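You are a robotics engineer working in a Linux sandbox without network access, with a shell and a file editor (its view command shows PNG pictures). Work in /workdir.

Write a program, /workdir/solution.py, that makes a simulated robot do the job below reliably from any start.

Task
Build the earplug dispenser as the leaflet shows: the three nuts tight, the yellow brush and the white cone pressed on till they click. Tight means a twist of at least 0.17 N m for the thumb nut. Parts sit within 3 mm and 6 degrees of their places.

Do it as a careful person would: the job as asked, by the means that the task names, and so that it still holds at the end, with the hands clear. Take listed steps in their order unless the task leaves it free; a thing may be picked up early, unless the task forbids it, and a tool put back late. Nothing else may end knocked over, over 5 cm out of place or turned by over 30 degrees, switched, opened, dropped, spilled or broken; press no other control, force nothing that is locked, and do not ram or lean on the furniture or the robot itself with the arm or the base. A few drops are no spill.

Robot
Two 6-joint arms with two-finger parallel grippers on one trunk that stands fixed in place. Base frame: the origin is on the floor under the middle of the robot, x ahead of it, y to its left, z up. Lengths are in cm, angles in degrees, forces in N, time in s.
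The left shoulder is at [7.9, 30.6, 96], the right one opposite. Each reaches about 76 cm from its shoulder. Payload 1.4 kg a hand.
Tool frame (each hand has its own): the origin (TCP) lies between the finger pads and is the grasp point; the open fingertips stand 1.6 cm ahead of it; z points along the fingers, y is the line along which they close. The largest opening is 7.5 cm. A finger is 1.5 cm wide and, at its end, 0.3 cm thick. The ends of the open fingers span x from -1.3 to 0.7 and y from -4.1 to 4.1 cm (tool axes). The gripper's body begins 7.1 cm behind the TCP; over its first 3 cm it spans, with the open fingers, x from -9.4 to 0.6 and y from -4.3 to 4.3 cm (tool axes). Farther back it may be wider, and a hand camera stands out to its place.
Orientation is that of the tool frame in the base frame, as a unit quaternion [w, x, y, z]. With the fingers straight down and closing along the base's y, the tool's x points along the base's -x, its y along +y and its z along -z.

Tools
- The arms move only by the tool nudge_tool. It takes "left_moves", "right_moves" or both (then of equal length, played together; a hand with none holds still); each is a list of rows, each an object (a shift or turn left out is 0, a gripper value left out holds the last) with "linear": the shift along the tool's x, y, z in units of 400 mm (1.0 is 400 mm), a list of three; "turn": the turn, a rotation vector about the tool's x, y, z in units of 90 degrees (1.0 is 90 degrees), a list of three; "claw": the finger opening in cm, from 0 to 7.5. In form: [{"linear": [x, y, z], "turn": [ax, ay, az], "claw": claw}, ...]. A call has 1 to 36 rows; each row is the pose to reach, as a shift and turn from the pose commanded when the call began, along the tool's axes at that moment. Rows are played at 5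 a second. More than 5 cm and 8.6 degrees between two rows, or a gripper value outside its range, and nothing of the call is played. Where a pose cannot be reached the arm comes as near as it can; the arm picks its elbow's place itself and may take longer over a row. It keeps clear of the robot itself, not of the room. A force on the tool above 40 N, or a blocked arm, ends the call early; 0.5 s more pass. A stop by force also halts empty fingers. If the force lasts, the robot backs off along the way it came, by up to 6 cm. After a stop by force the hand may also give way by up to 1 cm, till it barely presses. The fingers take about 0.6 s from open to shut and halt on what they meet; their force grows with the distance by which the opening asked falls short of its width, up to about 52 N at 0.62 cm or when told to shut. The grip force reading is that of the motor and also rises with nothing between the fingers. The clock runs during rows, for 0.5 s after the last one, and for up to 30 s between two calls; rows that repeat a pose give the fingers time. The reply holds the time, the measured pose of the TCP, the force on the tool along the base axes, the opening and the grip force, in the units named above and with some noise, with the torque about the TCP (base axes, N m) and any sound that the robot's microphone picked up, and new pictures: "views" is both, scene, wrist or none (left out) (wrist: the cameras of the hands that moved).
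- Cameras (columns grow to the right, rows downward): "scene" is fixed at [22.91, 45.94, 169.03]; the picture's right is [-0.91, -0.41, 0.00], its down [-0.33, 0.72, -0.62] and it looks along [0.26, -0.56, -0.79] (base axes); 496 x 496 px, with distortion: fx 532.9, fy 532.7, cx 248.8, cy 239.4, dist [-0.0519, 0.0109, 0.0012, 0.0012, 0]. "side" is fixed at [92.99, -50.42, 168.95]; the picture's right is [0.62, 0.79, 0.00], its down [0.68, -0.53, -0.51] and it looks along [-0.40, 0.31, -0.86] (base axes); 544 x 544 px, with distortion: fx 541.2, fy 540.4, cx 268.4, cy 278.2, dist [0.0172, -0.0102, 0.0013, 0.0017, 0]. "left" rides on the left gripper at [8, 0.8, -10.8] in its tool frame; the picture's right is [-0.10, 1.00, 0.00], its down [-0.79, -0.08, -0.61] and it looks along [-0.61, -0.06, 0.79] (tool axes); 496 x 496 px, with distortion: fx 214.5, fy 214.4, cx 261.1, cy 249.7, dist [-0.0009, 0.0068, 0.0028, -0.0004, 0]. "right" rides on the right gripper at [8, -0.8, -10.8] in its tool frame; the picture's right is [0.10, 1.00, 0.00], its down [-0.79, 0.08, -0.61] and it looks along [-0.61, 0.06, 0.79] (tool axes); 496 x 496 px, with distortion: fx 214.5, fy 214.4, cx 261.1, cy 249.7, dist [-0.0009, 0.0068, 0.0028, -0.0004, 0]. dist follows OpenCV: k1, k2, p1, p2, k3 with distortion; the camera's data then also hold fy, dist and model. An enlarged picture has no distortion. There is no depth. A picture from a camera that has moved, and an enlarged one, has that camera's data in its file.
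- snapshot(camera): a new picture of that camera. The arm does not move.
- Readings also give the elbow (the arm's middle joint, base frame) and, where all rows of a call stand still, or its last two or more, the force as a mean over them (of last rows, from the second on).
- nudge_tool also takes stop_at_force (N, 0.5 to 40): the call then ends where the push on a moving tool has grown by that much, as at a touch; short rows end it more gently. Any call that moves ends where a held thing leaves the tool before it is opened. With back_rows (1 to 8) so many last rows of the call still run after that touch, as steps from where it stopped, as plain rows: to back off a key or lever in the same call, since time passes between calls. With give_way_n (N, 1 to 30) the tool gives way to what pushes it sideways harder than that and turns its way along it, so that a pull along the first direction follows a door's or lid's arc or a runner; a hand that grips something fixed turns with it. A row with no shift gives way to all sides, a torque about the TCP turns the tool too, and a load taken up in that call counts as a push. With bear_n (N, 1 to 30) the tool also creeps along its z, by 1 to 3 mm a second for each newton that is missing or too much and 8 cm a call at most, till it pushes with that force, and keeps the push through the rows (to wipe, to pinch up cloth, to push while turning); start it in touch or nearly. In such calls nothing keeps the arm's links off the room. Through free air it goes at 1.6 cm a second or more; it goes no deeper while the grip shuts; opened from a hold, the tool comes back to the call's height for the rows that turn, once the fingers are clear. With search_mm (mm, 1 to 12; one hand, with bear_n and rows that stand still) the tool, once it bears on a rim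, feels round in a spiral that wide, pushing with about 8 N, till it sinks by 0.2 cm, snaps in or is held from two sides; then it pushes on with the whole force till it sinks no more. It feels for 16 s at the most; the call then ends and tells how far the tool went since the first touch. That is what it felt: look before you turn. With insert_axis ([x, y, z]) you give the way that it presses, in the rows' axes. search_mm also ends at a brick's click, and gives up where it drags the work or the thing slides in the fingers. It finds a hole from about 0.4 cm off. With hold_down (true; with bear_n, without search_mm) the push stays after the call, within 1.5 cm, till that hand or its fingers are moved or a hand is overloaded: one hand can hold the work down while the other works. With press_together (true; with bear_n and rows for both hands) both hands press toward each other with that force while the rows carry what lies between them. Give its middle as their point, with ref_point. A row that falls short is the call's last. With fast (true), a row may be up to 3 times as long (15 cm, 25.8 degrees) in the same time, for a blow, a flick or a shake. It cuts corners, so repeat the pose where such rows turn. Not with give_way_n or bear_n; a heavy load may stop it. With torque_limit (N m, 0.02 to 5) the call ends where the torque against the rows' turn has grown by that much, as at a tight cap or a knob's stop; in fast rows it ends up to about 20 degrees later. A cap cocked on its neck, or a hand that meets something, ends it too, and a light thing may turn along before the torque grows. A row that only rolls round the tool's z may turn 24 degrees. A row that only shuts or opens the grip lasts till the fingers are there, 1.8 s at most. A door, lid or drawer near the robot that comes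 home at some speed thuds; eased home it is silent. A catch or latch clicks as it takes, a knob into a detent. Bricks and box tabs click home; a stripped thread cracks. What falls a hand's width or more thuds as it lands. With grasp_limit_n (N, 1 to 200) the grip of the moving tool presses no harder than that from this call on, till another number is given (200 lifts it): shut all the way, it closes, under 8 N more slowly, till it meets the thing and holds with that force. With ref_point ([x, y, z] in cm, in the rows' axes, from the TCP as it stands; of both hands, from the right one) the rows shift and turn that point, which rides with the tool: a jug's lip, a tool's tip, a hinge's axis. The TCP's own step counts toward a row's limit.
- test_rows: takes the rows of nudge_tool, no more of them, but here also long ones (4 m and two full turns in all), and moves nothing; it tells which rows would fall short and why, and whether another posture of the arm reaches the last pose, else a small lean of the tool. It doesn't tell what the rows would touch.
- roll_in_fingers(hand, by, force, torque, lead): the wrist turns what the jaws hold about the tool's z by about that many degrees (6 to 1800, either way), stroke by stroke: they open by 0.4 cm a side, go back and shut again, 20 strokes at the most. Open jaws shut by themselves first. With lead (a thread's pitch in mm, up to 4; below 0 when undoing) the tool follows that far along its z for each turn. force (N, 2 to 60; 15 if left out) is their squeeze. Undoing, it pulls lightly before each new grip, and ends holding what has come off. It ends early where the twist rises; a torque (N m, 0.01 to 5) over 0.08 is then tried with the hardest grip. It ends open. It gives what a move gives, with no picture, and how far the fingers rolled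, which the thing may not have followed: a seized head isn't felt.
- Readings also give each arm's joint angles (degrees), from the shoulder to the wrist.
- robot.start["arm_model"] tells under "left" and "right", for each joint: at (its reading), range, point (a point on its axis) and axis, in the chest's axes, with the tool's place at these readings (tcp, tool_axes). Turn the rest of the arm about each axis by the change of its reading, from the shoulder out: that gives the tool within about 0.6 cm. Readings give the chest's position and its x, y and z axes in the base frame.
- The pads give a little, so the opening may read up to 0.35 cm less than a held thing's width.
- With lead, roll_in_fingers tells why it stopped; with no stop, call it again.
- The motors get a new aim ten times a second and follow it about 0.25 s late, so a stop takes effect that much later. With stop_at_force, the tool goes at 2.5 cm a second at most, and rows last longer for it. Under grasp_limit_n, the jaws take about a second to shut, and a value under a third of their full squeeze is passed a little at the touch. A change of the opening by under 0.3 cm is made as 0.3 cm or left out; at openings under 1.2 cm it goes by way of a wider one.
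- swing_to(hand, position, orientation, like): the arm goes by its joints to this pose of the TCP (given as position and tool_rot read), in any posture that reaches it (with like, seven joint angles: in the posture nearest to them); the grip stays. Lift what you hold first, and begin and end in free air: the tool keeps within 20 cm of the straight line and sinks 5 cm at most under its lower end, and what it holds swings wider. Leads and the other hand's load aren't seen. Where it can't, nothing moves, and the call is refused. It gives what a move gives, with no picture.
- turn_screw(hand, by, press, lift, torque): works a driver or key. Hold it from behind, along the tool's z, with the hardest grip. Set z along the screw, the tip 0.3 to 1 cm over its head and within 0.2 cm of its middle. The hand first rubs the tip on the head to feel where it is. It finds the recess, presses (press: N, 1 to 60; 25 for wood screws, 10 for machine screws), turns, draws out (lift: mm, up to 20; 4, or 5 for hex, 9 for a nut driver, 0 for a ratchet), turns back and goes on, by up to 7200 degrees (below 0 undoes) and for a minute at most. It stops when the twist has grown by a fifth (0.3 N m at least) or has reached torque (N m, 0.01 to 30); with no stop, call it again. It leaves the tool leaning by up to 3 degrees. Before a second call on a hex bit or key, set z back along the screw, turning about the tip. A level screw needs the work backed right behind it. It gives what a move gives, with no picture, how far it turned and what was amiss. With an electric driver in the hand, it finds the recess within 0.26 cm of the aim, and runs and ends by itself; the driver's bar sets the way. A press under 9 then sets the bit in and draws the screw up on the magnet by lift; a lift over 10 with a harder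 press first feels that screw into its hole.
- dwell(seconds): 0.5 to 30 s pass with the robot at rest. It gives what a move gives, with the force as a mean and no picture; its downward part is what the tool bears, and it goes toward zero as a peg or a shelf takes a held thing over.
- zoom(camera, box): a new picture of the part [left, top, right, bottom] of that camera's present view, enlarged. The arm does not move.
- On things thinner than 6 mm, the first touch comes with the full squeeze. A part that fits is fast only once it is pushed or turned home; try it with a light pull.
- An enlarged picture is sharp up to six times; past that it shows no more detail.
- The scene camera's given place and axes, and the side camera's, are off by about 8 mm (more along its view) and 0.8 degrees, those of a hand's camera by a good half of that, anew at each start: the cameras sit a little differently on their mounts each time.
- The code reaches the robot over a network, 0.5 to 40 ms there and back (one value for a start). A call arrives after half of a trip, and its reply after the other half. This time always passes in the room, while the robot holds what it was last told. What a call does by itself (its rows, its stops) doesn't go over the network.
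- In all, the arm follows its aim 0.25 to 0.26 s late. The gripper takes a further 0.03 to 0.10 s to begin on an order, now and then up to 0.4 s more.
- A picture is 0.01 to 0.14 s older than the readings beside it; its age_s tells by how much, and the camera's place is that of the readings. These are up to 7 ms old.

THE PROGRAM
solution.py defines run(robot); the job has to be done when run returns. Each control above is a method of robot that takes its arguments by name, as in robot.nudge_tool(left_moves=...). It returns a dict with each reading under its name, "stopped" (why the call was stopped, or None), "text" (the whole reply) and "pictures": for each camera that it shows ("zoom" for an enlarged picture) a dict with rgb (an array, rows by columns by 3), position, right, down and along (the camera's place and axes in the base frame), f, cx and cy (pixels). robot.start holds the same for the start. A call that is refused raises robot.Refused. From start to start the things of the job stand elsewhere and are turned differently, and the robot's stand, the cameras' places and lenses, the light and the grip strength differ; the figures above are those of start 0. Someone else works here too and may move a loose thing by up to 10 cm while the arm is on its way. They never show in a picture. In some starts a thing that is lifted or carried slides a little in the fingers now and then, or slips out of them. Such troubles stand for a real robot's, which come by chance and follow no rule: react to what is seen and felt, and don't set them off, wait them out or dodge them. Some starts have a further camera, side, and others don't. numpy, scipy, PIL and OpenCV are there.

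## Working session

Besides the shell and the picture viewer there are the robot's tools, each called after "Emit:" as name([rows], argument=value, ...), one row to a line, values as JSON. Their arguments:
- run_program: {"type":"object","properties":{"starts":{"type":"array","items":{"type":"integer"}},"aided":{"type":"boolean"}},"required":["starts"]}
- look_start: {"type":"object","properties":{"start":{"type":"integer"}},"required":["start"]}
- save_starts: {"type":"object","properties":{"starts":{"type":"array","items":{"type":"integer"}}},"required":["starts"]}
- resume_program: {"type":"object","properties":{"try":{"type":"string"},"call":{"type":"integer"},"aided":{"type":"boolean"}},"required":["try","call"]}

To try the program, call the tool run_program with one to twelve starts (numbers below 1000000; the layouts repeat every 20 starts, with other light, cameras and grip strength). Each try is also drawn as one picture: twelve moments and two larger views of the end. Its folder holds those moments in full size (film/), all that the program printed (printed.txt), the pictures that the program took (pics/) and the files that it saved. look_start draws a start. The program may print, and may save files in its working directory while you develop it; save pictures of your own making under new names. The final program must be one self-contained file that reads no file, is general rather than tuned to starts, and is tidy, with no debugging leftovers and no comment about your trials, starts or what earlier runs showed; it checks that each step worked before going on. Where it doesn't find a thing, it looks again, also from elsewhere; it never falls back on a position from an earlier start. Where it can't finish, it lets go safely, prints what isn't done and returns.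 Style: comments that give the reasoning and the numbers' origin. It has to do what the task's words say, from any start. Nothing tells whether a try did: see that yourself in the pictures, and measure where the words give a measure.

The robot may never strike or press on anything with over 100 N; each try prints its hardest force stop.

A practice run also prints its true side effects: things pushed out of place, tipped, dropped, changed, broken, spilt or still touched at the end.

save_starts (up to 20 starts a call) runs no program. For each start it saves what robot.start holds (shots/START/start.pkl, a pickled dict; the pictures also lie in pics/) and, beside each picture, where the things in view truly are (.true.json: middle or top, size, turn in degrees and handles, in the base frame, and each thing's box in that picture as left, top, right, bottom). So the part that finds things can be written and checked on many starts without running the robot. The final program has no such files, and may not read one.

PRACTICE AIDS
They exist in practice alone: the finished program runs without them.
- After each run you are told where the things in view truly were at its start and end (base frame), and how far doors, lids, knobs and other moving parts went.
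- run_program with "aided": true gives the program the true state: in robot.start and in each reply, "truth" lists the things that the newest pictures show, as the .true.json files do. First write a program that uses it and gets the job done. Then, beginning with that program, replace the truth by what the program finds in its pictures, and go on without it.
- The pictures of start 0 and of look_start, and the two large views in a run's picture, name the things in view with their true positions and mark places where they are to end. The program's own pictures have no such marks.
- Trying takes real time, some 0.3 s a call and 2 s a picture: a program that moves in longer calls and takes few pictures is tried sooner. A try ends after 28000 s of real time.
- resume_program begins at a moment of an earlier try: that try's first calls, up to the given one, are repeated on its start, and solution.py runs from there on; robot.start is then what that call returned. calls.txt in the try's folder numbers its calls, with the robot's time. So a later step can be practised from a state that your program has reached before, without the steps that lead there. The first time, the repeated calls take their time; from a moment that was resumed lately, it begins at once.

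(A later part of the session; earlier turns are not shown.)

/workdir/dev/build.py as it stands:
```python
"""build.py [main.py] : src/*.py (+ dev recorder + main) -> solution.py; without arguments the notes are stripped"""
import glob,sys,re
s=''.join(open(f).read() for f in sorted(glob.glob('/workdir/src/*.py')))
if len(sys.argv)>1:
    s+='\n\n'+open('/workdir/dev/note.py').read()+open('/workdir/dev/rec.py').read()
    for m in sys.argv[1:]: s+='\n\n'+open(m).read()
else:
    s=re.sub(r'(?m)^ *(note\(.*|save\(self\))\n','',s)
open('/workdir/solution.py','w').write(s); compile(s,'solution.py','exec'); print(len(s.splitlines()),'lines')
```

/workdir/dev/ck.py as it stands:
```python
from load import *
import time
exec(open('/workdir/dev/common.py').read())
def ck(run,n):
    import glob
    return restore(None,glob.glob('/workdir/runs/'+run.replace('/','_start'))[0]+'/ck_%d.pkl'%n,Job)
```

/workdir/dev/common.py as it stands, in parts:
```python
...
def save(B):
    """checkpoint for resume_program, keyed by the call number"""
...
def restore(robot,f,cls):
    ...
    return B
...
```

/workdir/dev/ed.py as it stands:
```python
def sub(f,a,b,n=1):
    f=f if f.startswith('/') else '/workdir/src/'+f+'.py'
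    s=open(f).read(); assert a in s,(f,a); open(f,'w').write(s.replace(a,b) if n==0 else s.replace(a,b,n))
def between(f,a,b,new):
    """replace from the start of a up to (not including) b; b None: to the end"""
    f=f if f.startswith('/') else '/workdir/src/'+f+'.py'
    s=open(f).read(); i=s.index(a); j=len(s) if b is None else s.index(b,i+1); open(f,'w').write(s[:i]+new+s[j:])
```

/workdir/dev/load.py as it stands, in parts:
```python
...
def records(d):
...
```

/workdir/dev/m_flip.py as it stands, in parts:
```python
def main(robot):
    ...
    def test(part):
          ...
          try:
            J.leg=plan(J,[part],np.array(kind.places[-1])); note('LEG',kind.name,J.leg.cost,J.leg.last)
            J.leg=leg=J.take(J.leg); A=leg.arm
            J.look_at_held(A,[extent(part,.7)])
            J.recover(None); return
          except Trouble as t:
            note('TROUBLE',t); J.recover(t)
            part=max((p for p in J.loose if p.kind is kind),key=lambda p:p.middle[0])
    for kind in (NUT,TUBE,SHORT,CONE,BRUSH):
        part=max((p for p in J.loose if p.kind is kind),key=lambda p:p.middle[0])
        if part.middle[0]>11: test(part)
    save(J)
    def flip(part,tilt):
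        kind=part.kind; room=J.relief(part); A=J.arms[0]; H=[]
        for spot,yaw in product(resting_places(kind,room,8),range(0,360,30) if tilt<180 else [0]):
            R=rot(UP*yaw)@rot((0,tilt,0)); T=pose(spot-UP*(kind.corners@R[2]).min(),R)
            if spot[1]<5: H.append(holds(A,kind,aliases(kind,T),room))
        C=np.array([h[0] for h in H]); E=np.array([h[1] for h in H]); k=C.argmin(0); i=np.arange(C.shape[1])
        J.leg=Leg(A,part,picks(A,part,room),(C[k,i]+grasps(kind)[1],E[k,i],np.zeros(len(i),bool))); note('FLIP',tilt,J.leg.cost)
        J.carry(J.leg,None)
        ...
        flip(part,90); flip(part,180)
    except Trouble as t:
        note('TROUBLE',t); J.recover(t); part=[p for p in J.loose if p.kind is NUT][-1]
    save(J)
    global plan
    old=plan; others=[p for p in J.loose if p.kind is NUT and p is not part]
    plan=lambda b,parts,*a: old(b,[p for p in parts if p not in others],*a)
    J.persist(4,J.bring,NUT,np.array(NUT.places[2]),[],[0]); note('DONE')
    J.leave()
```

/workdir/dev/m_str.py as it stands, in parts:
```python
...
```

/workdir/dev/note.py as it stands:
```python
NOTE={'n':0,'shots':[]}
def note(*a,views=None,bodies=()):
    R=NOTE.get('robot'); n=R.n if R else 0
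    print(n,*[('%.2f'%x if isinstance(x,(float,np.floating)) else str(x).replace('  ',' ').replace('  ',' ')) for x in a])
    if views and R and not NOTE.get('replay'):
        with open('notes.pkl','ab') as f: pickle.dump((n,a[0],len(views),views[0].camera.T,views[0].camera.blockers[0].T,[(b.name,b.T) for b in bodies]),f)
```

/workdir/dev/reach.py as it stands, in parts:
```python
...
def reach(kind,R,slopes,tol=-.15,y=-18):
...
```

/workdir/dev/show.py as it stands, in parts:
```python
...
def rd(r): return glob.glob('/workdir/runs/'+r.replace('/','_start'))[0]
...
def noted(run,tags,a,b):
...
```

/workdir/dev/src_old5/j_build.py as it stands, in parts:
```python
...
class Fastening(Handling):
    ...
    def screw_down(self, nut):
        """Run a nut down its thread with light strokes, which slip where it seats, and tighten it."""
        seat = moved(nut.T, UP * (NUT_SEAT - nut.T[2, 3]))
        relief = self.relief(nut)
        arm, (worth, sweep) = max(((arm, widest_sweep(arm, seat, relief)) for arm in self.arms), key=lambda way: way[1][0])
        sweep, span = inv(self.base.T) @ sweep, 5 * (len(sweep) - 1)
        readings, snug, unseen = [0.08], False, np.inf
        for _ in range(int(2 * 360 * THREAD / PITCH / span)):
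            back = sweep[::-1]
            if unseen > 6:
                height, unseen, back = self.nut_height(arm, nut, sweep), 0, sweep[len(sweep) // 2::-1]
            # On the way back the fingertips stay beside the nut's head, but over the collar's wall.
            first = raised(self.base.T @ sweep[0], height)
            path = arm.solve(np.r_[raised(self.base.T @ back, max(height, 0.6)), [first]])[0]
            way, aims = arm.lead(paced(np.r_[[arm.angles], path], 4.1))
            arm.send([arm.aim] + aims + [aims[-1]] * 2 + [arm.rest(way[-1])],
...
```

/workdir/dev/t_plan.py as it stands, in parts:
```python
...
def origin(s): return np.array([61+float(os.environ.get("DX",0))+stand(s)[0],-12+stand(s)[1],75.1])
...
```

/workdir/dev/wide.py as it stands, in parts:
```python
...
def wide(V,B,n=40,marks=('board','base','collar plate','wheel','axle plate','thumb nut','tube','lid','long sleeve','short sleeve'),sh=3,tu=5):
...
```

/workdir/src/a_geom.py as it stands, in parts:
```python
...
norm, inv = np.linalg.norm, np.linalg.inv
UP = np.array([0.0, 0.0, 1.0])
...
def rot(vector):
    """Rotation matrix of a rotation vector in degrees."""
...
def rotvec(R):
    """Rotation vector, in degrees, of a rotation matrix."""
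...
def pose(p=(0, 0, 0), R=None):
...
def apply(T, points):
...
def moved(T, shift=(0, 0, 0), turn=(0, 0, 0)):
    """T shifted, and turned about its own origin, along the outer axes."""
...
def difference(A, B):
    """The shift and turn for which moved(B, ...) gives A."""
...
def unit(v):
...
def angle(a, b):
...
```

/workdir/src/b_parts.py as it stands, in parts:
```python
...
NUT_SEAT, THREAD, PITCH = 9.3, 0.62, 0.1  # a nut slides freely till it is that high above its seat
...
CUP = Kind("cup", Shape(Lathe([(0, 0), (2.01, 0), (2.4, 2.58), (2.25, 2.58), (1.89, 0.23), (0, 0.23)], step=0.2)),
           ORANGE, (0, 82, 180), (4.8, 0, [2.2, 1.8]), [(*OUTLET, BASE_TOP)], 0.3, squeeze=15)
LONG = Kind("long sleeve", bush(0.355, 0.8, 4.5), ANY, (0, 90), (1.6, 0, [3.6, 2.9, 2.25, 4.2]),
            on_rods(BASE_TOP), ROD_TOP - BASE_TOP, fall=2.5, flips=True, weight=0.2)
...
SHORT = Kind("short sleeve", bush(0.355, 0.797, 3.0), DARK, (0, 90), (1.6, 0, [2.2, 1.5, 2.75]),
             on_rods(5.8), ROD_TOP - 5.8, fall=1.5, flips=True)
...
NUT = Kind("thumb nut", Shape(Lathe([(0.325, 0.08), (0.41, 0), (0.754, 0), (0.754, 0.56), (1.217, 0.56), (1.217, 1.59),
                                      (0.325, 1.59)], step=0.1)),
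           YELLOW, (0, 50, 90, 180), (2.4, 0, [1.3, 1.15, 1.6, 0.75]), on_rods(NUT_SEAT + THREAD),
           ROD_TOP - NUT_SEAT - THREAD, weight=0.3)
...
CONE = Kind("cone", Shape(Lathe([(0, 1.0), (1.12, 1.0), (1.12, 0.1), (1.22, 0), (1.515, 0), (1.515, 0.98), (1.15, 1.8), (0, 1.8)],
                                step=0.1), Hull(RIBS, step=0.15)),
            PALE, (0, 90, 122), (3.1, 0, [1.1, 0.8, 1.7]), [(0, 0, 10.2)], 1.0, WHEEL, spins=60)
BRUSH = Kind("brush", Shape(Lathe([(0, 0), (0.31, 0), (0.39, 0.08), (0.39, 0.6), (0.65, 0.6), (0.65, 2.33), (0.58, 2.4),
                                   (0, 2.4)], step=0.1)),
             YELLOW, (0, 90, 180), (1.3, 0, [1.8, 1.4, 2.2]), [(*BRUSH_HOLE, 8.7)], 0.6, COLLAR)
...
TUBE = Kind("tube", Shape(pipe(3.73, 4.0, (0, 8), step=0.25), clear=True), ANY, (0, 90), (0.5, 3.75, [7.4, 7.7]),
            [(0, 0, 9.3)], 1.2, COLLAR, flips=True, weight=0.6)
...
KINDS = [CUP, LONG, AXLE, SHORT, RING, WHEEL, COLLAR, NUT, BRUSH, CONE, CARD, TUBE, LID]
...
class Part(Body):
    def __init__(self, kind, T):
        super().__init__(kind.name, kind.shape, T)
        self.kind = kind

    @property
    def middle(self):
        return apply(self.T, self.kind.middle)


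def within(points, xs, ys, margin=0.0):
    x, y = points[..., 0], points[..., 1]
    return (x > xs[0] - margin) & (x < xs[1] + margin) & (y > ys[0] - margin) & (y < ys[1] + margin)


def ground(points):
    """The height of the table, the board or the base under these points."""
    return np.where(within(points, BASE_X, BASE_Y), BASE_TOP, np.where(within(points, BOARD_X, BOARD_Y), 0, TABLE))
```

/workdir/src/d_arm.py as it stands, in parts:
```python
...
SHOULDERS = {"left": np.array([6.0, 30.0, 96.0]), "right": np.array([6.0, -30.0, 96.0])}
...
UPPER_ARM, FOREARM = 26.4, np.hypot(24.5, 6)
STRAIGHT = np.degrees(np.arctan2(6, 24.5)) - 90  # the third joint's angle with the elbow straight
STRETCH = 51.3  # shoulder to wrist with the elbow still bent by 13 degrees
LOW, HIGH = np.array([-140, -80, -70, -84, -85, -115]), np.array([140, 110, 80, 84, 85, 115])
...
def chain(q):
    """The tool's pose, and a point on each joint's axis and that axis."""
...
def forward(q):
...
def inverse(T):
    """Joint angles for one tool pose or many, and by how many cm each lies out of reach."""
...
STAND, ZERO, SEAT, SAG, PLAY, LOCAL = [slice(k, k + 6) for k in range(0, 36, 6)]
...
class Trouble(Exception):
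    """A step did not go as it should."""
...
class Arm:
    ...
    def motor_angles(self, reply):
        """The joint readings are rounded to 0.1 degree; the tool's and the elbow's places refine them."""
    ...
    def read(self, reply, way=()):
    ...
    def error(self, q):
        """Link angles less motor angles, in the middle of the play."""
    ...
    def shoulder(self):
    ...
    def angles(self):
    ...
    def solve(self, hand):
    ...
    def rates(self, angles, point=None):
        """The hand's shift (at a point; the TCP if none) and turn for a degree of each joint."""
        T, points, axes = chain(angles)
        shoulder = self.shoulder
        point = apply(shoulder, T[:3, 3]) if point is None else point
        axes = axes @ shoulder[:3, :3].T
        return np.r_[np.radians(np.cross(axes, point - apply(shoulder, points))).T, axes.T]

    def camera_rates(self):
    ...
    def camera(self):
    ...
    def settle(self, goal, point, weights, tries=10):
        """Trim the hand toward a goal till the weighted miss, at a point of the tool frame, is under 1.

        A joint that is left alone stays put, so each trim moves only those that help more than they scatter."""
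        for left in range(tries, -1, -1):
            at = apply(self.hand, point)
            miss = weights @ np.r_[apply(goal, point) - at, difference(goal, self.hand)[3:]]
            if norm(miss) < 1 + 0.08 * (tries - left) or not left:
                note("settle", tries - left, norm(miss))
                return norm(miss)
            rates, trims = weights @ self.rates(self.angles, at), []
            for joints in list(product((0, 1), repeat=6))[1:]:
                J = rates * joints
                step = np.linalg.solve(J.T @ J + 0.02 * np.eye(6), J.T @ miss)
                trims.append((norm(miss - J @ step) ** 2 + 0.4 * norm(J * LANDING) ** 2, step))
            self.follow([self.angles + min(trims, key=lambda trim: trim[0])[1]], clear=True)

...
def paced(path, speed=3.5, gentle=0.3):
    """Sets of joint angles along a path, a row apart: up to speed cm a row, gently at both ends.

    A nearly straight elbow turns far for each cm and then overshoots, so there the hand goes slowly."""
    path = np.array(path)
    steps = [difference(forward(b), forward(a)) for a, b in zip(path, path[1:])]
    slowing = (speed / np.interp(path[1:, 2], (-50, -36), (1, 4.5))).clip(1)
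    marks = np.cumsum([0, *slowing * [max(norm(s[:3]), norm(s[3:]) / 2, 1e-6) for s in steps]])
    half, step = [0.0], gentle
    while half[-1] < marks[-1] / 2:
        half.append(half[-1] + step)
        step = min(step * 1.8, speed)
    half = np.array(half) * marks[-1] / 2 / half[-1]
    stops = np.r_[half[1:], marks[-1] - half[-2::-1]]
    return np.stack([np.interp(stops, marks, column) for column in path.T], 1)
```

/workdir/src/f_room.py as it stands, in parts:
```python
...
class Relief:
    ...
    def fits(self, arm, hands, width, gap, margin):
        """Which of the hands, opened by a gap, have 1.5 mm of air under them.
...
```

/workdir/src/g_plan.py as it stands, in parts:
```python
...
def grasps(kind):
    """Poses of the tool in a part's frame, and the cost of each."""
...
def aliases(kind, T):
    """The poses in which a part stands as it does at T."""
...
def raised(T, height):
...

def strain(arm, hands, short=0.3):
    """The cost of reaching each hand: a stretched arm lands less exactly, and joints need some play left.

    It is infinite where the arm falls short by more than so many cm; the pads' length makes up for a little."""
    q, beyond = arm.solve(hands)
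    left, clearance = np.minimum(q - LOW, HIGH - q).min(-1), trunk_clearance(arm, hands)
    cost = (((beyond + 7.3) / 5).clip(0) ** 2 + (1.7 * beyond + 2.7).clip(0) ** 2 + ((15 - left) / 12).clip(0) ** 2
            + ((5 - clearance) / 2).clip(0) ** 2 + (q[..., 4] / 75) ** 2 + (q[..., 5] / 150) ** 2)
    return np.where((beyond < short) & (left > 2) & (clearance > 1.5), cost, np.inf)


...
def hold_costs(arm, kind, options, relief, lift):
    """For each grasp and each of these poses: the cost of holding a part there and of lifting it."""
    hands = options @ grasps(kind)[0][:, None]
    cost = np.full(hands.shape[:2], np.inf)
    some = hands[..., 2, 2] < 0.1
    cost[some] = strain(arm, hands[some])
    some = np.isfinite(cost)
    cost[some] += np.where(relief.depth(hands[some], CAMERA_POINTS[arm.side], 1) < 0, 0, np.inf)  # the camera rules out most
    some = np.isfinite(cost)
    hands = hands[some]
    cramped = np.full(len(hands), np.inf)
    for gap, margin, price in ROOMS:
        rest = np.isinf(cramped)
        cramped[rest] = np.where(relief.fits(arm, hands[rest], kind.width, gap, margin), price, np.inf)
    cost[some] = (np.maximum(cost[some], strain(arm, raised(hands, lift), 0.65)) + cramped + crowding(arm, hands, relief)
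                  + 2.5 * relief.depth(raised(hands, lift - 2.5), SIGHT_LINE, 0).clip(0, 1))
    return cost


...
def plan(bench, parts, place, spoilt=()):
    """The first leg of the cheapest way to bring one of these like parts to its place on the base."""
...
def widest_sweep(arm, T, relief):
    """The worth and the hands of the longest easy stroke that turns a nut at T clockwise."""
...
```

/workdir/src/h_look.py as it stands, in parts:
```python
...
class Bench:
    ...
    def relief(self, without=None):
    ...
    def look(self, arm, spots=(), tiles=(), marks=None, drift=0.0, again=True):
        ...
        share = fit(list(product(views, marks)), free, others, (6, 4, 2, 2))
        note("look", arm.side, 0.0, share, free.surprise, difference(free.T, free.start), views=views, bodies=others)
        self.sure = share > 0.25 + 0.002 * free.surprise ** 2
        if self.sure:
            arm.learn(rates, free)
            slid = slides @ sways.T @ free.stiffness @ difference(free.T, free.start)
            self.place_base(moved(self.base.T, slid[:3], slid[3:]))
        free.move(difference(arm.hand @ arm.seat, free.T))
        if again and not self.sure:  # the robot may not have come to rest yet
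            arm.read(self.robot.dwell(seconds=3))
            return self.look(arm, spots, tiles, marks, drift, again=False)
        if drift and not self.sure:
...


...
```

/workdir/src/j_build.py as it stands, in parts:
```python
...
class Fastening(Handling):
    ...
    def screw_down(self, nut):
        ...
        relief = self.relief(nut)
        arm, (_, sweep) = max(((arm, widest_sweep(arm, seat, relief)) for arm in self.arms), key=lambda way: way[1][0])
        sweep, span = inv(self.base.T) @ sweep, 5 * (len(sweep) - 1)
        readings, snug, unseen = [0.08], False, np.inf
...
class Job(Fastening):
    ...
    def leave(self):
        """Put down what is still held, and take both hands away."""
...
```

```bash
cd /workdir/dev && cat > s_.py <<'E'
from wide import *
from ck import *
from t_plan import origin
def one(s):
    run='039/%d'%s; R=records(rd(run)); f=glob.glob(rd(run)+'/ck_*')[0]; n0=int(f.split('ck_')[1][:-4]); J=restore(None,f,Job); A=J.arms[0]
    o=[f'{s} {A.shoulder[:3,3]+origin(s)-SHOULDERS["right"]} {rotvec(A.shoulder[:3,:3])} zero {A.state[ZERO]}']; D=[]
    for n,V,B in noted(run,'look',n0+1,999):
        q=A.motor_angles(R[n-1][2]); res=wide(V,B,2,sh=1,tu=2)
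        if res[0][0]<.6: res=wide(V,B,14)
        T=V[0].camera.T; qt=inverse(pose(origin(s)-SHOULDERS['right'])@T@inv(A.seat))[0]
        T0=A.shoulder@forward(q+A.error(q))@A.seat
        o.append(f'{n} {R[n-1][0][:5]} {q[1:4]} {res[0][0]} {difference(T,T0)} true-read {qt-q}'); D.append((n,q,T,res[0][0]))
    pickle.dump(D,open('str%d.pkl'%s,'wb'))
    return '\n'.join(o)
from multiprocessing import Pool
with Pool(2) as p: print(*p.map(one,[199,196]),sep='\n')
E
timeout 570 python s_.py
```

```text
199 [-2.95  0.09  0.45] [-0.12  0.18  0.22] zero [ 0.06 -1.07  0.51 -7.32 -1.06 -0.02]
24 nudge [ 44.89 -18.27  58.95] 0.71 [-0.17  0.06  0.02 -0.02  0.05  0.14] true-read [  0.34  -7.94  12.65 -11.53  -1.17  -0.09]
26 nudge [ 52.26 -33.22  64.41] 0.72 [-0.38  0.13 -0.12 -0.11 -0.11  0.03] true-read [  0.41  -9.75  16.75 -13.92  -1.29   0.06]
28 nudge [ 56.11 -41.01  68.31] 0.72 [-0.59  0.12 -0.17 -0.11 -0.12  0.11] true-read [  0.4  -11.31  20.02 -15.63  -1.27  -0.03]
30 nudge [ 59.17 -46.98  71.25] 0.72 [-0.87  0.13 -0.26 -0.09 -0.14  0.09] true-read [  0.39 -13.08  23.7  -17.55  -1.25  -0.01]
32 nudge [ 61.19 -51.73  73.3 ] 0.72 [-1.08  0.14 -0.32 -0.07 -0.16  0.11] true-read [  0.39 -14.68  26.96 -19.23  -1.22  -0.03]
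34 dwell [ 61.2  -51.72  73.29] 0.72 [-1.07  0.13 -0.33 -0.04 -0.14  0.14] true-read [  0.37 -14.63  26.88 -19.18  -1.18  -0.06]
36 dwell [ 61.24 -51.77  73.31] 0.73 [-1.06  0.13 -0.32 -0.04 -0.1   0.14] true-read [  0.38 -14.59  26.82 -19.11  -1.19  -0.07]
38 nudge [ 62.93 -55.3   75.11] 0.72 [-1.36  0.15 -0.41 -0.06 -0.11  0.16] true-read [  0.38 -16.27  30.28 -20.9   -1.21  -0.09]
40 dwell [ 62.94 -55.29  75.11] 0.72 [-1.35  0.15 -0.42 -0.06 -0.11  0.16] true-read [  0.38 -16.26  30.27 -20.9   -1.2   -0.08]
42 dwell [ 62.99 -55.3   75.1 ] 0.72 [-1.36  0.15 -0.41 -0.02 -0.09  0.05] true-read [  0.35 -16.27  30.28 -20.88  -1.18   0.  ]
44 nudge [ 65.13 -59.77  77.41] 0.72 [-1.68  0.16 -0.54 -0.02 -0.1   0.03] true-read [  0.35 -18.42  34.76 -23.22  -1.19   0.01]
46 dwell [ 65.16 -59.71  77.4 ] 0.72 [-1.69  0.15 -0.52 -0.01 -0.1   0.04] true-read [  0.33 -18.42  34.73 -23.18  -1.17  -0.  ]
48 dwell [ 65.18 -59.6   77.38] 0.72 [-1.69  0.17 -0.51 -0.06 -0.06  0.07] true-read [  0.36 -18.38  34.65 -23.1   -1.22  -0.01]
50 nudge [ 67.89 -62.93  80.21] 0.71 [-2.34  0.21 -0.63 -0.08  0.01  0.05] true-read [  0.37 -21.08  40.27 -25.96  -1.26   0.02]
52 dwell [ 67.84 -62.81  80.18] 0.72 [-2.34  0.21 -0.65 -0.07  0.03  0.05] true-read [  0.37 -21.02  40.19 -25.92  -1.24   0.02]
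54 dwell [ 67.8  -62.67  80.12] 0.71 [-2.36  0.21 -0.65 -0.09  0.06  0.06] true-read [  0.38 -21.01  40.19 -25.9   -1.26   0.01]
56 nudge [ 60.27 -48.01  71.92] 0.71 [-3.13  0.18 -1.83  0.36  6.43  0.15] true-read [  0.3  -13.15  30.26 -17.47  -1.09  -0.13]
58 nudge [ 56.2  -32.78  66.42] 0.73 [-0.56  0.01 -0.07  0.2   1.27  0.09] true-read [  0.21  -9.04  16.51 -13.02  -1.01  -0.14]
60 nudge [ 51.01 -21.12  27.89] 0.78 [-0.15  0.05 -0.06  0.03  0.27 -0.14] true-read [  0.25  -7.7   13.28 -12.06  -1.2    0.03]
62 nudge [ 54.74 -34.28  33.21] 0.74 [-0.41  0.07 -0.15 -0.    0.14 -0.1 ] true-read [  0.29  -9.64  17.13 -14.05  -1.22   0.01]
64 nudge [ 58.47 -42.13  37.19] 0.73 [-0.66  0.11 -0.22 -0.    0.22 -0.06] true-read [  0.32 -11.29  20.58 -15.75  -1.22  -0.01]
66 nudge [ 61.97 -49.32  40.51] 0.71 [-1.01  0.16 -0.31 -0.01  0.19 -0.04] true-read [  0.36 -13.55  25.26 -18.19  -1.24   0.  ]
68 nudge [ 63.6  -52.82  42.3 ] 0.73 [-1.25  0.12 -0.35  0.02  0.22 -0.05] true-read [  0.3  -14.97  28.11 -19.6   -1.18  -0.02]
70 dwell [ 63.61 -52.82  42.3 ] 0.74 [-1.25  0.14 -0.36  0.06  0.18 -0.14] true-read [  0.3  -14.99  28.17 -19.66  -1.21   0.08]
72 dwell [ 63.68 -52.9   42.31] 0.74 [-1.23  0.12 -0.34  0.08  0.23 -0.08] true-read [  0.28 -14.94  28.04 -19.54  -1.14   0.03]
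74 nudge [ 65.98 -57.86  44.72] 0.76 [-1.57  0.18 -0.45  0.06  0.27 -0.07] true-read [  0.33 -17.12  32.57 -21.83  -1.19   0.04]
76 dwell [ 66.01 -57.83  44.7 ] 0.74 [-1.59  0.18 -0.44  0.04  0.24 -0.08] true-read [  0.34 -17.21  32.71 -21.93  -1.21   0.04]
78 dwell [ 66.05 -57.79  44.71] 0.75 [-1.59  0.15 -0.44  0.06  0.26 -0.04] true-read [  0.31 -17.19  32.68 -21.9   -1.15   0.01]
80 nudge [ 69.25 -62.77  48.14] 0.73 [-2.24  0.18 -0.62  0.07  0.23 -0.03] true-read [  0.3  -20.44  39.51 -25.51  -1.13   0.  ]
82 dwell [ 69.27 -62.38  48.1 ] 0.73 [-2.32  0.2  -0.62  0.04  0.26 -0.07] true-read [  0.32 -20.48  39.6  -25.52  -1.2    0.03]
84 dwell [ 69.3  -62.33  48.09] 0.74 [-2.35  0.2  -0.61 -0.02  0.25 -0.1 ] true-read [  0.33 -20.55  39.73 -25.6   -1.27   0.02]
86 nudge [ 72.09 -65.24  49.99] 0.73 [-3.07  0.19 -0.72  0.04  0.35 -0.01] true-read [  0.27 -23.2   45.34 -28.46  -1.13  -0.05]
88 dwell [ 72.04 -65.11  49.92] 0.77 [-3.12  0.23 -0.72 -0.02  0.36 -0.1 ] true-read [  0.32 -23.26  45.46 -28.5   -1.27   0.02]
90 dwell [ 72.   -65.07  49.92] 0.64 [-3.01  0.06 -0.79  0.33  0.45  0.3 ] true-read [  0.09 -22.86  44.87 -28.22  -0.6   -0.25]
92 nudge [ 61.73 -49.18  39.91] 0.77 [-5.42  0.3  -4.37  0.52  9.3  -0.18] true-read [  0.24 -14.46  36.86 -19.76  -1.17   0.08]
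95 swing [ 57.71 -30.48  34.92] 0.76 [-0.44  0.08 -0.09  0.08  0.12 -0.02] true-read [  0.27  -9.2   16.7  -14.11  -1.1   -0.01]
196 [ 1.6  -0.24 -0.34] [-0.11 -1.03  0.18] zero [ 0.1  -0.29  0.57  3.62 -0.01  2.02]
24 nudge [ 45.14 -18.71  57.18] 0.71 [ 0.06  0.03 -0.04 -0.    0.02  0.11] true-read [ 0.18  3.58 -6.24  6.32 -0.04  1.81]
26 nudge [ 52.89 -34.29  65.03] 0.73 [-0.08  0.   -0.11  0.03 -0.16  0.1 ] true-read [ 0.15  4.38 -7.94  7.09 -0.    1.8 ]
28 nudge [ 56.9 -42.5  69.1] 0.73 [-0.18 -0.01 -0.18  0.08 -0.14  0.12] true-read [ 0.13  5.2  -9.53  7.89  0.05  1.76]
30 nudge [ 59.52 -48.06  72.02] 0.73 [-0.31 -0.02 -0.2   0.05 -0.14  0.13] true-read [  0.12   5.83 -10.85   8.6    0.02   1.75]
32 nudge [ 61.24 -51.37  73.59] 0.72 [-0.44 -0.03 -0.24  0.06 -0.18  0.11] true-read [  0.1    5.93 -11.07   8.68   0.04   1.73]
34 dwell [ 61.27 -51.41  73.58] 0.73 [-0.45 -0.03 -0.24  0.05 -0.19  0.14] true-read [  0.1    5.86 -10.96   8.62   0.03   1.72]
36 dwell [ 61.3  -51.49  73.57] 0.72 [-0.44 -0.04 -0.23  0.08 -0.12  0.13] true-read [  0.09   6.13 -11.47   8.94   0.05   1.71]
38 nudge [ 63.46 -55.64  75.68] 0.72 [-0.66 -0.04 -0.32  0.11 -0.14  0.12] true-read [ 0.08  4.33 -7.75  7.01  0.08  1.71]
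40 dwell [ 63.49 -55.7   75.7 ] 0.72 [-0.67 -0.03 -0.33  0.03 -0.13  0.12] true-read [ 0.1   4.3  -7.69  6.97  0.    1.73]
42 dwell [ 63.54 -55.81  75.7 ] 0.72 [-0.69 -0.02 -0.33  0.01 -0.14  0.16] true-read [ 0.12  4.25 -7.58  6.9  -0.01  1.71]
44 nudge [ 65.16 -59.22  75.87] 0.73 [-0.95 -0.03 -0.44 -0.01 -0.37  0.14] true-read [ 0.09  2.56 -4.17  4.96 -0.01  1.7 ]
46 dwell [ 65.19 -59.29  75.88] 0.73 [-0.96 -0.03 -0.46 -0.   -0.38  0.14] true-read [ 0.09  2.54 -4.1   4.9  -0.01  1.7 ]
48 dwell [ 65.25 -59.4   75.88] 0.73 [-0.97 -0.02 -0.47  0.02 -0.4   0.03] true-read [ 0.07  2.49 -3.99  4.83  0.01  1.79]
50 nudge [ 66.71 -62.03  74.2 ] 0.73 [-1.29 -0.   -0.56  0.04 -0.47  0.06] true-read [ 0.08 -0.16  1.44  2.    0.05  1.77]
52 dwell [ 66.74 -62.1   74.2 ] 0.72 [-1.29 -0.02 -0.56  0.06 -0.44  0.06] true-read [ 0.06 -0.13  1.39  2.05  0.07  1.76]
54 dwell [ 66.79 -62.2   74.21] 0.72 [-1.29 -0.03 -0.56  0.09 -0.43  0.07] true-read [ 0.05 -0.1   1.32  2.1   0.1   1.73]
56 nudge [ 64.2  -52.3   75.18] 0.73 [-0.33 -0.02 -0.01  0.03 -1.51  0.09] true-read [  0.11   5.2  -10.92   7.91   0.05   1.77]
58 nudge [ 56.72 -36.17  67.2 ] 0.71 [-0.19 -0.07 -0.25  0.19  0.51  0.02] true-read [ 0.03  4.99 -8.69  7.89  0.11  1.76]
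60 nudge [ 51.02 -21.    27.7 ] 0.74 [-0.21  0.03 -0.4   0.    0.5  -0.05] true-read [ 0.16  3.73 -5.84  6.38 -0.    1.93]
62 nudge [ 54.2  -33.5   32.62] 0.73 [-0.18  0.05 -0.21 -0.1   0.17 -0.05] true-read [ 0.21  4.33 -7.47  7.13 -0.1   1.93]
64 nudge [ 58.13 -41.33  36.38] 0.72 [-0.29  0.02 -0.21 -0.1   0.22 -0.1 ] true-read [ 0.17  5.09 -9.09  8.06 -0.1   1.93]
66 nudge [ 61.29 -47.57  39.42] 0.72 [-0.48 -0.01 -0.3  -0.17  0.02 -0.27] true-read [ 0.13  4.95 -8.77  7.69 -0.23  2.01]
68 nudge [ 63.17 -51.42  41.5 ] 0.71 [-0.55  0.01 -0.33 -0.13  0.11 -0.13] true-read [  0.16   5.71 -10.29   8.54  -0.14   1.94]
70 dwell [ 63.2  -51.49  41.5 ] 0.71 [-0.56  0.02 -0.33 -0.15  0.12 -0.15] true-read [  0.16   5.69 -10.25   8.53  -0.17   1.95]
72 dwell [ 63.25 -51.6   41.5 ] 0.72 [-0.57 -0.   -0.32 -0.1   0.15 -0.1 ] true-read [  0.14   5.76 -10.42   8.66  -0.09   1.91]
74 nudge [ 65.33 -55.79  43.52] 0.72 [-0.79  0.03 -0.37 -0.08  0.16 -0.05] true-read [ 0.16  4.37 -7.6   7.24 -0.06  1.89]
76 dwell [ 65.36 -55.84  43.58] 0.73 [-0.82  0.04 -0.37 -0.09  0.14 -0.07] true-read [ 0.17  4.35 -7.55  7.2  -0.08  1.91]
78 dwell [ 65.42 -55.97  43.61] 0.72 [-0.83  0.02 -0.38 -0.08  0.14 -0.06] true-read [ 0.15  4.29 -7.42  7.12 -0.05  1.9 ]
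80 nudge [ 67.52 -59.87  45.53] 0.72 [-1.22  0.   -0.47 -0.04  0.14 -0.08] true-read [ 0.1   2.   -2.76  4.76 -0.    1.89]
82 dwell [ 67.52 -59.9   45.58] 0.72 [-1.2  -0.   -0.48 -0.03  0.13 -0.08] true-read [ 0.09  2.15 -3.01  4.85  0.01  1.89]
84 dwell [ 67.58 -60.01  45.59] 0.72 [-1.2   0.01 -0.49 -0.05  0.14 -0.05] true-read [ 0.11  2.13 -2.98  4.84 -0.    1.87]
86 nudge [ 68.51 -61.88  46.59] 0.72 [-1.49 -0.02 -0.55 -0.04  0.16 -0.13] true-read [ 0.06 -0.19  1.77  2.43 -0.01  1.9 ]
88 dwell [ 68.59 -62.02  46.62] 0.72 [-1.5  -0.01 -0.54 -0.05  0.18 -0.08] true-read [ 0.08 -0.22  1.81  2.45 -0.01  1.87]
90 dwell [ 68.62 -62.12  46.68] 0.73 [-1.49 -0.   -0.57 -0.08  0.15 -0.11] true-read [ 0.09 -0.28  1.97  2.31 -0.04  1.89]
92 nudge [ 66.06 -51.31  42.67] 0.72 [-0.2  -0.07  0.16 -0.05 -1.38 -0.06] true-read [  0.06   5.48 -11.28   8.25   0.07   1.87]
94 nudge [ 58.41 -35.63  35.  ] 0.76 [-0.31 -0.01 -0.44 -0.06  0.52 -0.01] true-read [ 0.14  4.7  -7.84  7.47 -0.04  1.85]
```

```bash
cd /workdir/dev
cat > s_.py <<'E'
from why import *
from t_plan import origin
from scipy.optimize import least_squares
for d in sorted(glob.glob('/workdir/runs/03[04]_*')):
    f=sorted(glob.glob(d+'/ck_*.pkl'),key=lambda f:int(f.split('ck_')[1][:-4])); s=int(d.split('start')[1]); B=restore(None,f[-1],Job)
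    print(s,*['%.2f %.2f sum %.2f |'%((A.shoulder[:3,3]+origin(s)-SHOULDERS[A.side])[0],.42*A.state[ZERO][3],.42*A.state[ZERO][1:4].sum()) for A in B.arms])
S=lambda t: np.sqrt(UPPER_ARM**2+FOREARM**2+2*UPPER_ARM*FOREARM*np.cos(np.radians(t)))
for s in (199,196):
    A=restore(None,glob.glob(rd('039/%d'%s)+'/ck_*')[0],Job).arms[0]; X=[]
    for n,q,T,sh in pickle.load(open('str%d.pkl'%s,'rb')):
        if n in(56,58,92,94,95,60): continue
        a=q+A.error(q); _,P,_=chain(a); r=A.shoulder[:3,:3]@unit(P[3]-P[1]); e=T[:3,3]-(A.shoulder@forward(a)@A.seat)[:3,3]
        X.append((a[2]-STRAIGHT,-e@r,e[2]-(e@r)*r[2]))
    X=np.array(X); th=X[:,0]
    def m(p):
        sl=np.radians(UPPER_ARM*FOREARM*np.sin(np.radians(th))/S(th)); return S(th)+p[0]-S(th-p[0]*sl/(sl**2+(p[1]*p[0])**2))+p[2]
    r=least_squares(lambda p:np.r_[m(p)-X[:,1],.5*(p[0]-.38*A.state[ZERO][3])],[.4*A.state[ZERO][3],.01,0]); print(s,r.x*(1,100,1),A.state[ZERO][3],np.c_[X,m(r.x)][::3].T)
B=ck('034/199',905); A=B.arms[0]; p=[p for p in B.loose if p.kind is NUT][0]; p.T=pose((13.07,-19.3,-1.1)); kind=NUT
for slope in (0,7,-7,14,-14,21,-21,28,-28):
    over = max(kind.heights) + kind.width / 2 * np.tan(np.radians(abs(slope))) - kind.height
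    lean = pose(UP * (kind.heights[0] - max(over - 0.05, 0)), rot((0, slope, 0))) @ pose(-UP * kind.heights[0])
    H=(aliases(kind,p.T)@lean@grasps(kind)[0][:,None]).reshape(-1,4,4); q,b=A.solve(H); ok=(np.minimum(q-LOW,HIGH-q).min(-1)>2)&(b<1); H,b,q=H[ok],b[ok],q[ok]
    ok=B.relief(p).fits(A,H,kind.width,.4,0)
    if ok.any(): i=b[ok].argmin(); print(slope,b[ok][i],angle(H[ok][i,:3,2],-UP),q[ok][i],apply(inv(H[ok][i]),p.middle),'free min',b.min())
E
timeout 300 python s_.py
```

```text
162 -0.10 0.06 sum 0.08 | 0.88 0.91 sum 0.97 |
164 -0.38 -0.36 sum -0.28 | -0.09 0.36 sum -0.01 |
167 -0.52 -0.52 sum -0.48 | -1.15 -0.83 sum -0.74 |
169 0.69 1.03 sum 0.96 | -1.88 -1.87 sum -1.82 |
172 0.56 0.87 sum 0.66 | -1.03 -0.60 sum -0.88 |
173 0.94 0.97 sum 1.07 | 0.98 0.96 sum 1.21 |
175 -1.11 -0.89 sum -0.86 | -0.92 -0.82 sum -0.68 |
179 -2.95 -2.82 sum -3.12 | -0.13 0.12 sum 0.18 |
183 -1.01 -0.70 sum -0.65 | 0.41 0.64 sum 0.65 |
185 -0.30 -0.20 sum -0.09 | -1.92 -1.48 sum -1.98 |
188 -0.11 -0.13 sum -0.08 | 0.10 0.24 sum 0.29 |
189 0.73 0.99 sum 0.96 | -1.96 -1.89 sum -1.86 |
192 0.59 0.82 sum 0.64 | -0.87 -0.53 sum -0.80 |
195 -1.14 -0.88 sum -0.91 | -1.17 -1.04 sum -0.94 |
196 1.56 1.84 sum 1.80 | -0.79 -0.82 sum -0.78 |
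199 -2.93 -2.82 sum -3.11 | -0.03 0.11 sum 0.23 |
199 [-2.54  0.95  0.13] -7.316449541808584 [[58.89 30.18 25.4  21.87 17.56 14.49 27.91 24.33 19.44 14.89 12.15]
 [ 0.16  0.91  1.11  1.42  1.78  2.46  1.06  1.28  1.66  2.44  3.11]
 [ 0.06  0.    0.    0.   -0.    0.01 -0.04 -0.01 -0.02 -0.03 -0.12]
 [ 0.32  0.84  1.1   1.38  1.91  2.48  0.95  1.17  1.65  2.4   3.04]]
196 [ 1.75  1.12 -0.05] 3.6178286761650793 [[58.5  29.16 25.73 21.41 17.82 15.03 29.72 25.69 21.32 17.28 15.17]
 [-0.04  0.36  0.49  0.75  1.06  1.39  0.54  0.63  0.9   1.29  1.59]
 [-0.05 -0.09 -0.09 -0.11 -0.16 -0.16 -0.16 -0.15 -0.15 -0.16 -0.16]
 [ 0.07  0.43  0.56  0.81  1.13  1.52  0.42  0.56  0.81  1.2   1.5 ]]
0 -0.004455923587840971 54.0 [ -1.72  86.19 -63.3   13.02   1.08  -0.88] [0.8  0.   1.72] free min -4.874050650449597
7 0.15631273657895406 53.321146847303176 [ -1.48  86.16 -63.39  13.86  -2.93  10.83] [ 0.7  -0.05  1.67] free min -4.844595740607417
-7 -0.1384301509298922 54.309680923497396 [ -1.01  85.3  -60.89  11.18   0.46  -9.06] [0.71 0.05 1.66] free min -4.840859005048102
14 0.020054794246689767 53.31796669972202 [ -1.26  86.46 -63.39  13.8   -6.75  22.52] [ 0.57 -0.06  1.58] free min -4.800814993933201
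-14 -0.2757201473408273 54.27196157434344 [ -1.29  84.55 -58.75   9.96   4.52 -20.7 ] [0.58 0.06 1.57] free min -4.8068659951364765
```

```bash
cd /workdir/dev && grep -n "forward(\|STRETCH\|inverse(\|\.solve(" ../src/*.py | cut -c1-170
```

```text
../src/d_arm.py:15:STRETCH = 51.3  # shoulder to wrist with the elbow still bent by 13 degrees
../src/d_arm.py:31:def forward(q):
../src/d_arm.py:35:def inverse(T):
../src/d_arm.py:45:    span = np.hypot(u, v).clip(5, STRETCH)
../src/d_arm.py:50:    return np.degrees(np.stack([q1, q2, q3, pitch - q2 - q3, q5, q6], -1)), np.hypot(u, v) - STRETCH
../src/d_arm.py:159:            self.aim = inverse(forward(self.q))[0]
../src/d_arm.py:160:            T, like = forward(self.aim), np.insert(self.aim * SENSES[self.side] + MIDDLES, 2, 0)
../src/d_arm.py:188:        return self.shoulder @ forward(self.angles)
../src/d_arm.py:191:        return inverse(inv(self.shoulder) @ hand)
../src/d_arm.py:236:            step = difference(forward(aim), forward(last))
../src/d_arm.py:241:            back, moves, turn = inv(forward(self.aim)), [], 0
../src/d_arm.py:244:                T = back @ forward(self.aim)
../src/d_arm.py:272:        rates = self.rates(angles, apply(self.shoulder @ forward(angles), PAD))
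../src/d_arm.py:310:        path = self.solve(np.array([moved(self.hand, s * step[:3], s * step[3:]) for s in shares]))[0]
../src/d_arm.py:326:                step = np.linalg.solve(J.T @ J + 0.02 * np.eye(6), J.T @ miss)
../src/d_arm.py:339:    steps = [difference(forward(b), forward(a)) for a, b in zip(path, path[1:])]
../src/f_room.py:92:        unrolled = Rotation.from_rotvec(-arm.solve(hands)[0][:, 5:] * UP, degrees=True).as_matrix()
../src/f_room.py:105:        ends = difference(forward(goal), forward(arm.angles))
../src/f_room.py:107:        hands = arm.shoulder @ np.array([forward(q) for q in np.linspace(arm.angles, goal, count)])
../src/f_room.py:122:        return arm.solve(way)[0].clip(LOW, HIGH)
../src/g_plan.py:58:    q, beyond = arm.solve(hands)
../src/h_look.py:50:            goal = arm.solve(goal)[0].clip(LOW, HIGH)
../src/h_look.py:66:        q, beyond = arm.solve(hands)
../src/i_job.py:138:        sink = arm.rates(arm.solve(hand)[0], point)[:3, 1]
../src/j_build.py:30:        return arm.solve(np.array([axis @ pose(R=rot(-UP * a)) @ inv(axis) @ hand for a in degrees]))[0]
../src/j_build.py:63:            path = arm.solve(np.r_[raised(self.base.T @ back, max(height, 0.6)), [first]])[0]
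```

```bash
cd /workdir/dev && cp -r ../src src_old7 && cat > s_.py <<'E'
from ed import *
sub('d_arm','''STRETCH = 51.3  # shoulder to wrist with the elbow still bent by 13 degrees
''','''SPAN, SPARE = UPPER_ARM + FOREARM, 0.32  # shoulder to wrist, and what is spared of that to keep the elbow bent by 13 degrees
''')
sub('d_arm','''def inverse(T):
''','''def shortfall(spare, offset):
    """How many cm the wrist lies nearer the shoulder than the angles say, where these spare so much of the span.

    Pictures show the elbow bent otherwise than it reads, so as to shift the hand by an offset that makes up for the
    wrist's own error. That is the same as a shifted shoulder, but for a rest that grows as the elbow straightens.
    The 23 was fitted to the hand cameras' true places."""
    return offset ** 2 / 4 / (spare + offset ** 2 / 23)


def inverse(T, offset=0.0):
''')
sub('d_arm','''    span = np.hypot(u, v).clip(5, STRETCH)
''','''    offset = np.abs(offset * np.cos(q1))
    least = np.maximum(SPARE, 0.62 * offset - offset ** 2 / 23)  # a straighter elbow gains next to nothing
    beyond = np.hypot(u, v) + least + shortfall(least, offset) - SPAN
    both = SPAN - np.hypot(u, v) + beyond.clip(0) + offset ** 2 / 23
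    span = np.clip(SPAN + offset ** 2 / 23 - (both + np.sqrt(both ** 2 - offset ** 2)) / 2, 5, SPAN)
''')
sub('d_arm','-1)), np.hypot(u, v) - STRETCH','-1)), beyond')
sub('d_arm','''    @property
    def hand(self):
        return self.shoulder @ forward(self.angles)

    def solve(self, hand):
        return inverse(inv(self.shoulder) @ hand)
''','''    @property
    def offset(self):
        """By how many cm the errors in pitch swing the TCP, 23 cm from the wrist."""
        return 0.39 * self.state[ZERO][1:4].sum()

    @property
    def hand(self):
        return self.place(self.angles)

    def pull(self, angles):
        """The shortfall as a shift of the hand."""
        points = chain(angles)[1]
        span = self.shoulder[:3, :3] @ (points[3] - points[1])
        return -unit(span) * shortfall(SPAN - norm(span), self.offset * np.cos(np.radians(angles[0])))

    def place(self, angles):
        return moved(self.shoulder @ forward(angles), self.pull(angles))

    def solve(self, hand):
        return inverse(inv(self.shoulder) @ hand, self.offset)
''')
sub('d_arm','''        return np.r_[np.radians(np.cross(axes, point - apply(shoulder, points))).T, axes.T]
''','''        rates, elbow = np.r_[np.radians(np.cross(axes, point - apply(shoulder, points))).T, axes.T], np.eye(6)[2]
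        rates[:3, 2] += self.pull(angles + elbow) - self.pull(angles)
        return rates
''')
sub('d_arm','''        for left in range(tries, -1, -1):
            at = apply(self.hand, point)
''','''        goal = self.place(self.solve(goal)[0])  # as near as the arm can come
        for left in range(tries, -1, -1):
            at = apply(self.hand, point)
''')
sub('f_room','hands = arm.shoulder @ np.array([forward(q) for q in np.linspace(arm.angles, goal, count)])','hands = np.array([arm.place(q) for q in np.linspace(arm.angles, goal, count)])')
E
python s_.py; sed -n '/^def moved/,/^$/p' ../src/a_geom.py; cat > s_.py <<'E'
from why import *
for s in (199,196):
    A=ck('034/%d'%s,905 if s==199 else max(int(f.split('ck_')[1][:-4]) for f in glob.glob(rd('034/196')+'/ck_*'))).arms[0]; off=A.offset
    A=restore(None,glob.glob(rd('039/%d'%s)+'/ck_*')[0],Job).arms[0]; X=[]; print(off,A.offset)
    for n,q,T,sh in pickle.load(open('str%d.pkl'%s,'rb'))[:30:2]:
        a=q+A.error(q); H=A.place(a); a2,b=A.solve(H); X.append([a[2],(T[:3,3]-(H@A.seat)[:3,3])[0],a2[2],b])
    print(np.array(X).T)
def one(d):
    f=sorted(glob.glob(d+'/ck_*.pkl'),key=lambda f:int(f.split('ck_')[1][:-4])); o=d[14:]
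    for g in f:
        B=restore(None,g,Job); steps=[(k,p) for k in KINDS for p in k.places]
        if len(B.built)-1>=len(steps): continue
        k,p=steps[len(B.built)-1]
        if B.built[-1].name=='thumb nut' and B.built[-1].T[2,3]>9.6:
            nut=B.built[-1]; seat=moved(nut.T,UP*(NUT_SEAT-nut.T[2,3])); W=[widest_sweep(A,seat,B.relief(nut)) for A in B.arms]
            o+=' sw'+'/'.join('-' if w[1] is None else '%d(%.0f)'%(5*len(w[1])-5,w[0]) for w in W); continue
        P=[x for x in B.loose if x.kind is k]
        if not P or k in (LONG,) and min(abs(x.T[2,2]) for x in P)<.5: continue
        L=plan(B,P,np.array(p)); b=[L.arm.solve(T@L.grasp)[1] for T in (L.start,L.goal)]
        if max(b)>-2.2: o+=' %s %.0f%s(%.1f %.1f)'%(k.name[:5],L.cost,L.arm.side[0]+'*'*(not L.last),*b)
    print(o,'off %.2f %.2f'%tuple(A.offset for A in B.arms),flush=True)
from multiprocessing import Pool
with Pool(2) as p: p.map(one,[rd(x) for x in '034/195 034/196 034/199 034/183 028/143 030/173 030/162 030/167 034/192 028/151 034/185'.split()],1)
E
timeout 560 python s_.py
```

```text
def moved(T, shift=(0, 0, 0), turn=(0, 0, 0)):
    """T shifted, and turned about its own origin, along the outer axes."""
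    return pose(T[:3, 3] + shift, rot(turn) @ T[:3, :3])

-2.8862523492385015 -3.069275820937682
[[-17.35 -40.08 -50.8  -50.84 -54.36 -58.85 -58.68 -61.88 -47.08 -20.15 -41.14 -51.83 -51.91 -56.84 -61.79]
 [  0.15   0.17   0.26   0.29   0.32   0.56   0.53   0.44  -2.04   0.21   0.15   0.19   0.22   0.39   0.54]
 [-17.35 -40.08 -48.61 -48.61 -48.61 -44.74 -44.96 -40.56 -47.08 -20.15 -41.14 -48.61 -48.61 -47.26 -40.7 ]
 [ -4.27  -0.61   0.06   0.06   0.05  -0.21  -0.2   -0.57  -0.07  -3.69  -0.51   0.07   0.07  -0.06  -0.55]]
1.6710427922418356 1.521464826505718
[[-17.74 -41.52 -50.39 -50.51 -54.73 -58.24 -58.42 -61.11 -51.33 -19.97 -40.28 -50.37 -50.54 -54.79 -58.82]
 [  0.14   0.04  -0.05  -0.04  -0.12  -0.19  -0.21  -0.28   0.09  -0.12  -0.07  -0.16  -0.17  -0.26  -0.42]
 [-17.74 -41.52 -50.39 -50.51 -54.73 -55.51 -55.51 -54.21 -51.33 -19.97 -40.28 -50.37 -50.54 -54.79 -55.51]
 [ -5.21  -1.13  -0.26  -0.25  -0.03   0.03   0.03  -0.05  -0.2   -4.73  -1.29  -0.26  -0.25  -0.02   0.03]]
034_start196 sw70(10)/- sw120(14)/60(13) sw135(17)/- off 1.67 -0.72
034_start195 long  1r(-1.7 -16.8) short 8r(-0.6 -15.5) sw70(8)/- sw110(13)/60(13) sw125(16)/- card 5r(-10.1 -2.2) tube 14r(0.1 -15.7) off -0.85 -0.87
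034_start199 axle  2r(-1.4 -9.0) sw45(5)/- sw90(10)/95(15) thumb infr(32.2 15.6) off -2.89 0.22
034_start183 short 6r(-1.4 -15.8) sw70(9)/- sw110(13)/65(13) off -0.60 0.60
030_start173 glide 3r(-1.6 -13.2) sw70(9)/- sw110(13)/95(15) thumb 3r(-1.5 -16.2) sw125(16)/5(1) off 1.00 1.12
028_start143 short 6r(-1.7 -16.4) wheel 4l(-11.7 -2.0) sw70(9)/- sw110(13)/65(13) sw125(16)/- cone 10r(-0.9 -12.1) card 4l(-9.1 -1.9) tube 2r(-2.0 -16.3) off -0.66 0.46
030_start162 glide 3r(-1.5 -12.9) sw65(8)/- sw105(12)/95(15) thumb 3r(-1.6 -14.5) sw120(16)/15(2) off 0.08 0.90
030_start167 glide 4r(-1.4 -12.4) sw70(8)/- sw105(12)/85(14) sw120(16)/0(1) brush 14r(-1.1 -4.3) tube 5r(-1.0 -16.0) off -0.44 -0.69
034_start192 glide 3r(-1.9 -13.2) sw70(9)/- sw110(13)/90(14) sw125(17)/0(1) brush 9r(-2.1 -2.6) off 0.60 -0.74
028_start151 long  2r(-1.4 -17.9) short 2r(-2.1 -15.3) glide 3r(-1.8 -13.3) sw70(8)/-5(0) sw105(12)/95(15) sw125(16)/20(2) tube 2r(-1.8 -16.2) off 0.93 1.38
034_start185 short 2r(-1.5 -14.9) glide 4r(-1.5 -13.2) sw65(8)/- sw105(12)/80(13) sw120(16)/-5(0) off -0.08 -1.84
```

```bash
cd /workdir/dev && cat > s_.py <<'E'
from ed import *
sub('g_plan','def strain(arm, hands, short=0.3):','def strain(arm, hands, short=0.6):')
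sub('g_plan','strain(arm, raised(hands, lift), 0.65)','strain(arm, raised(hands, lift), 0.95)')
sub('j_build','''        arm, (_, sweep) = max(((arm, widest_sweep(arm, seat, relief)) for arm in self.arms), key=lambda way: way[1][0])
''','''        arm, (worth, sweep) = max(((arm, widest_sweep(arm, seat, relief)) for arm in self.arms), key=lambda way: way[1][0])
        if worth <= 3:
            raise Trouble("there is no room to turn a nut")
''')
sub('d_arm','A nearly straight elbow turns far for each cm and then overshoots, so there the hand goes slowly.','A nearly straight elbow turns far for each cm and takes a while to settle, so there the hand goes slowly.')
sub('h_look','# the robot may not have come to rest yet','# the arm may not have come to rest yet')
s=open('m_flip.py').read(); s=s[:s.index('    save(J)\n    def flip')].replace('(NUT,TUBE,SHORT,CONE,BRUSH)','(LONG,SHORT,NUT,CONE,BRUSH,TUBE)').replace("    for kind in (LONG","    test([p for p in J.loose if p.kind is CUP][0])\n    for kind in (LONG")+'    J.leave()\n'; open('m_far2.py','w').write(s)
E
python s_.py; cd ..; python dev/build.py dev/common.py dev/m_far2.py
```

```text
2370 lines
```

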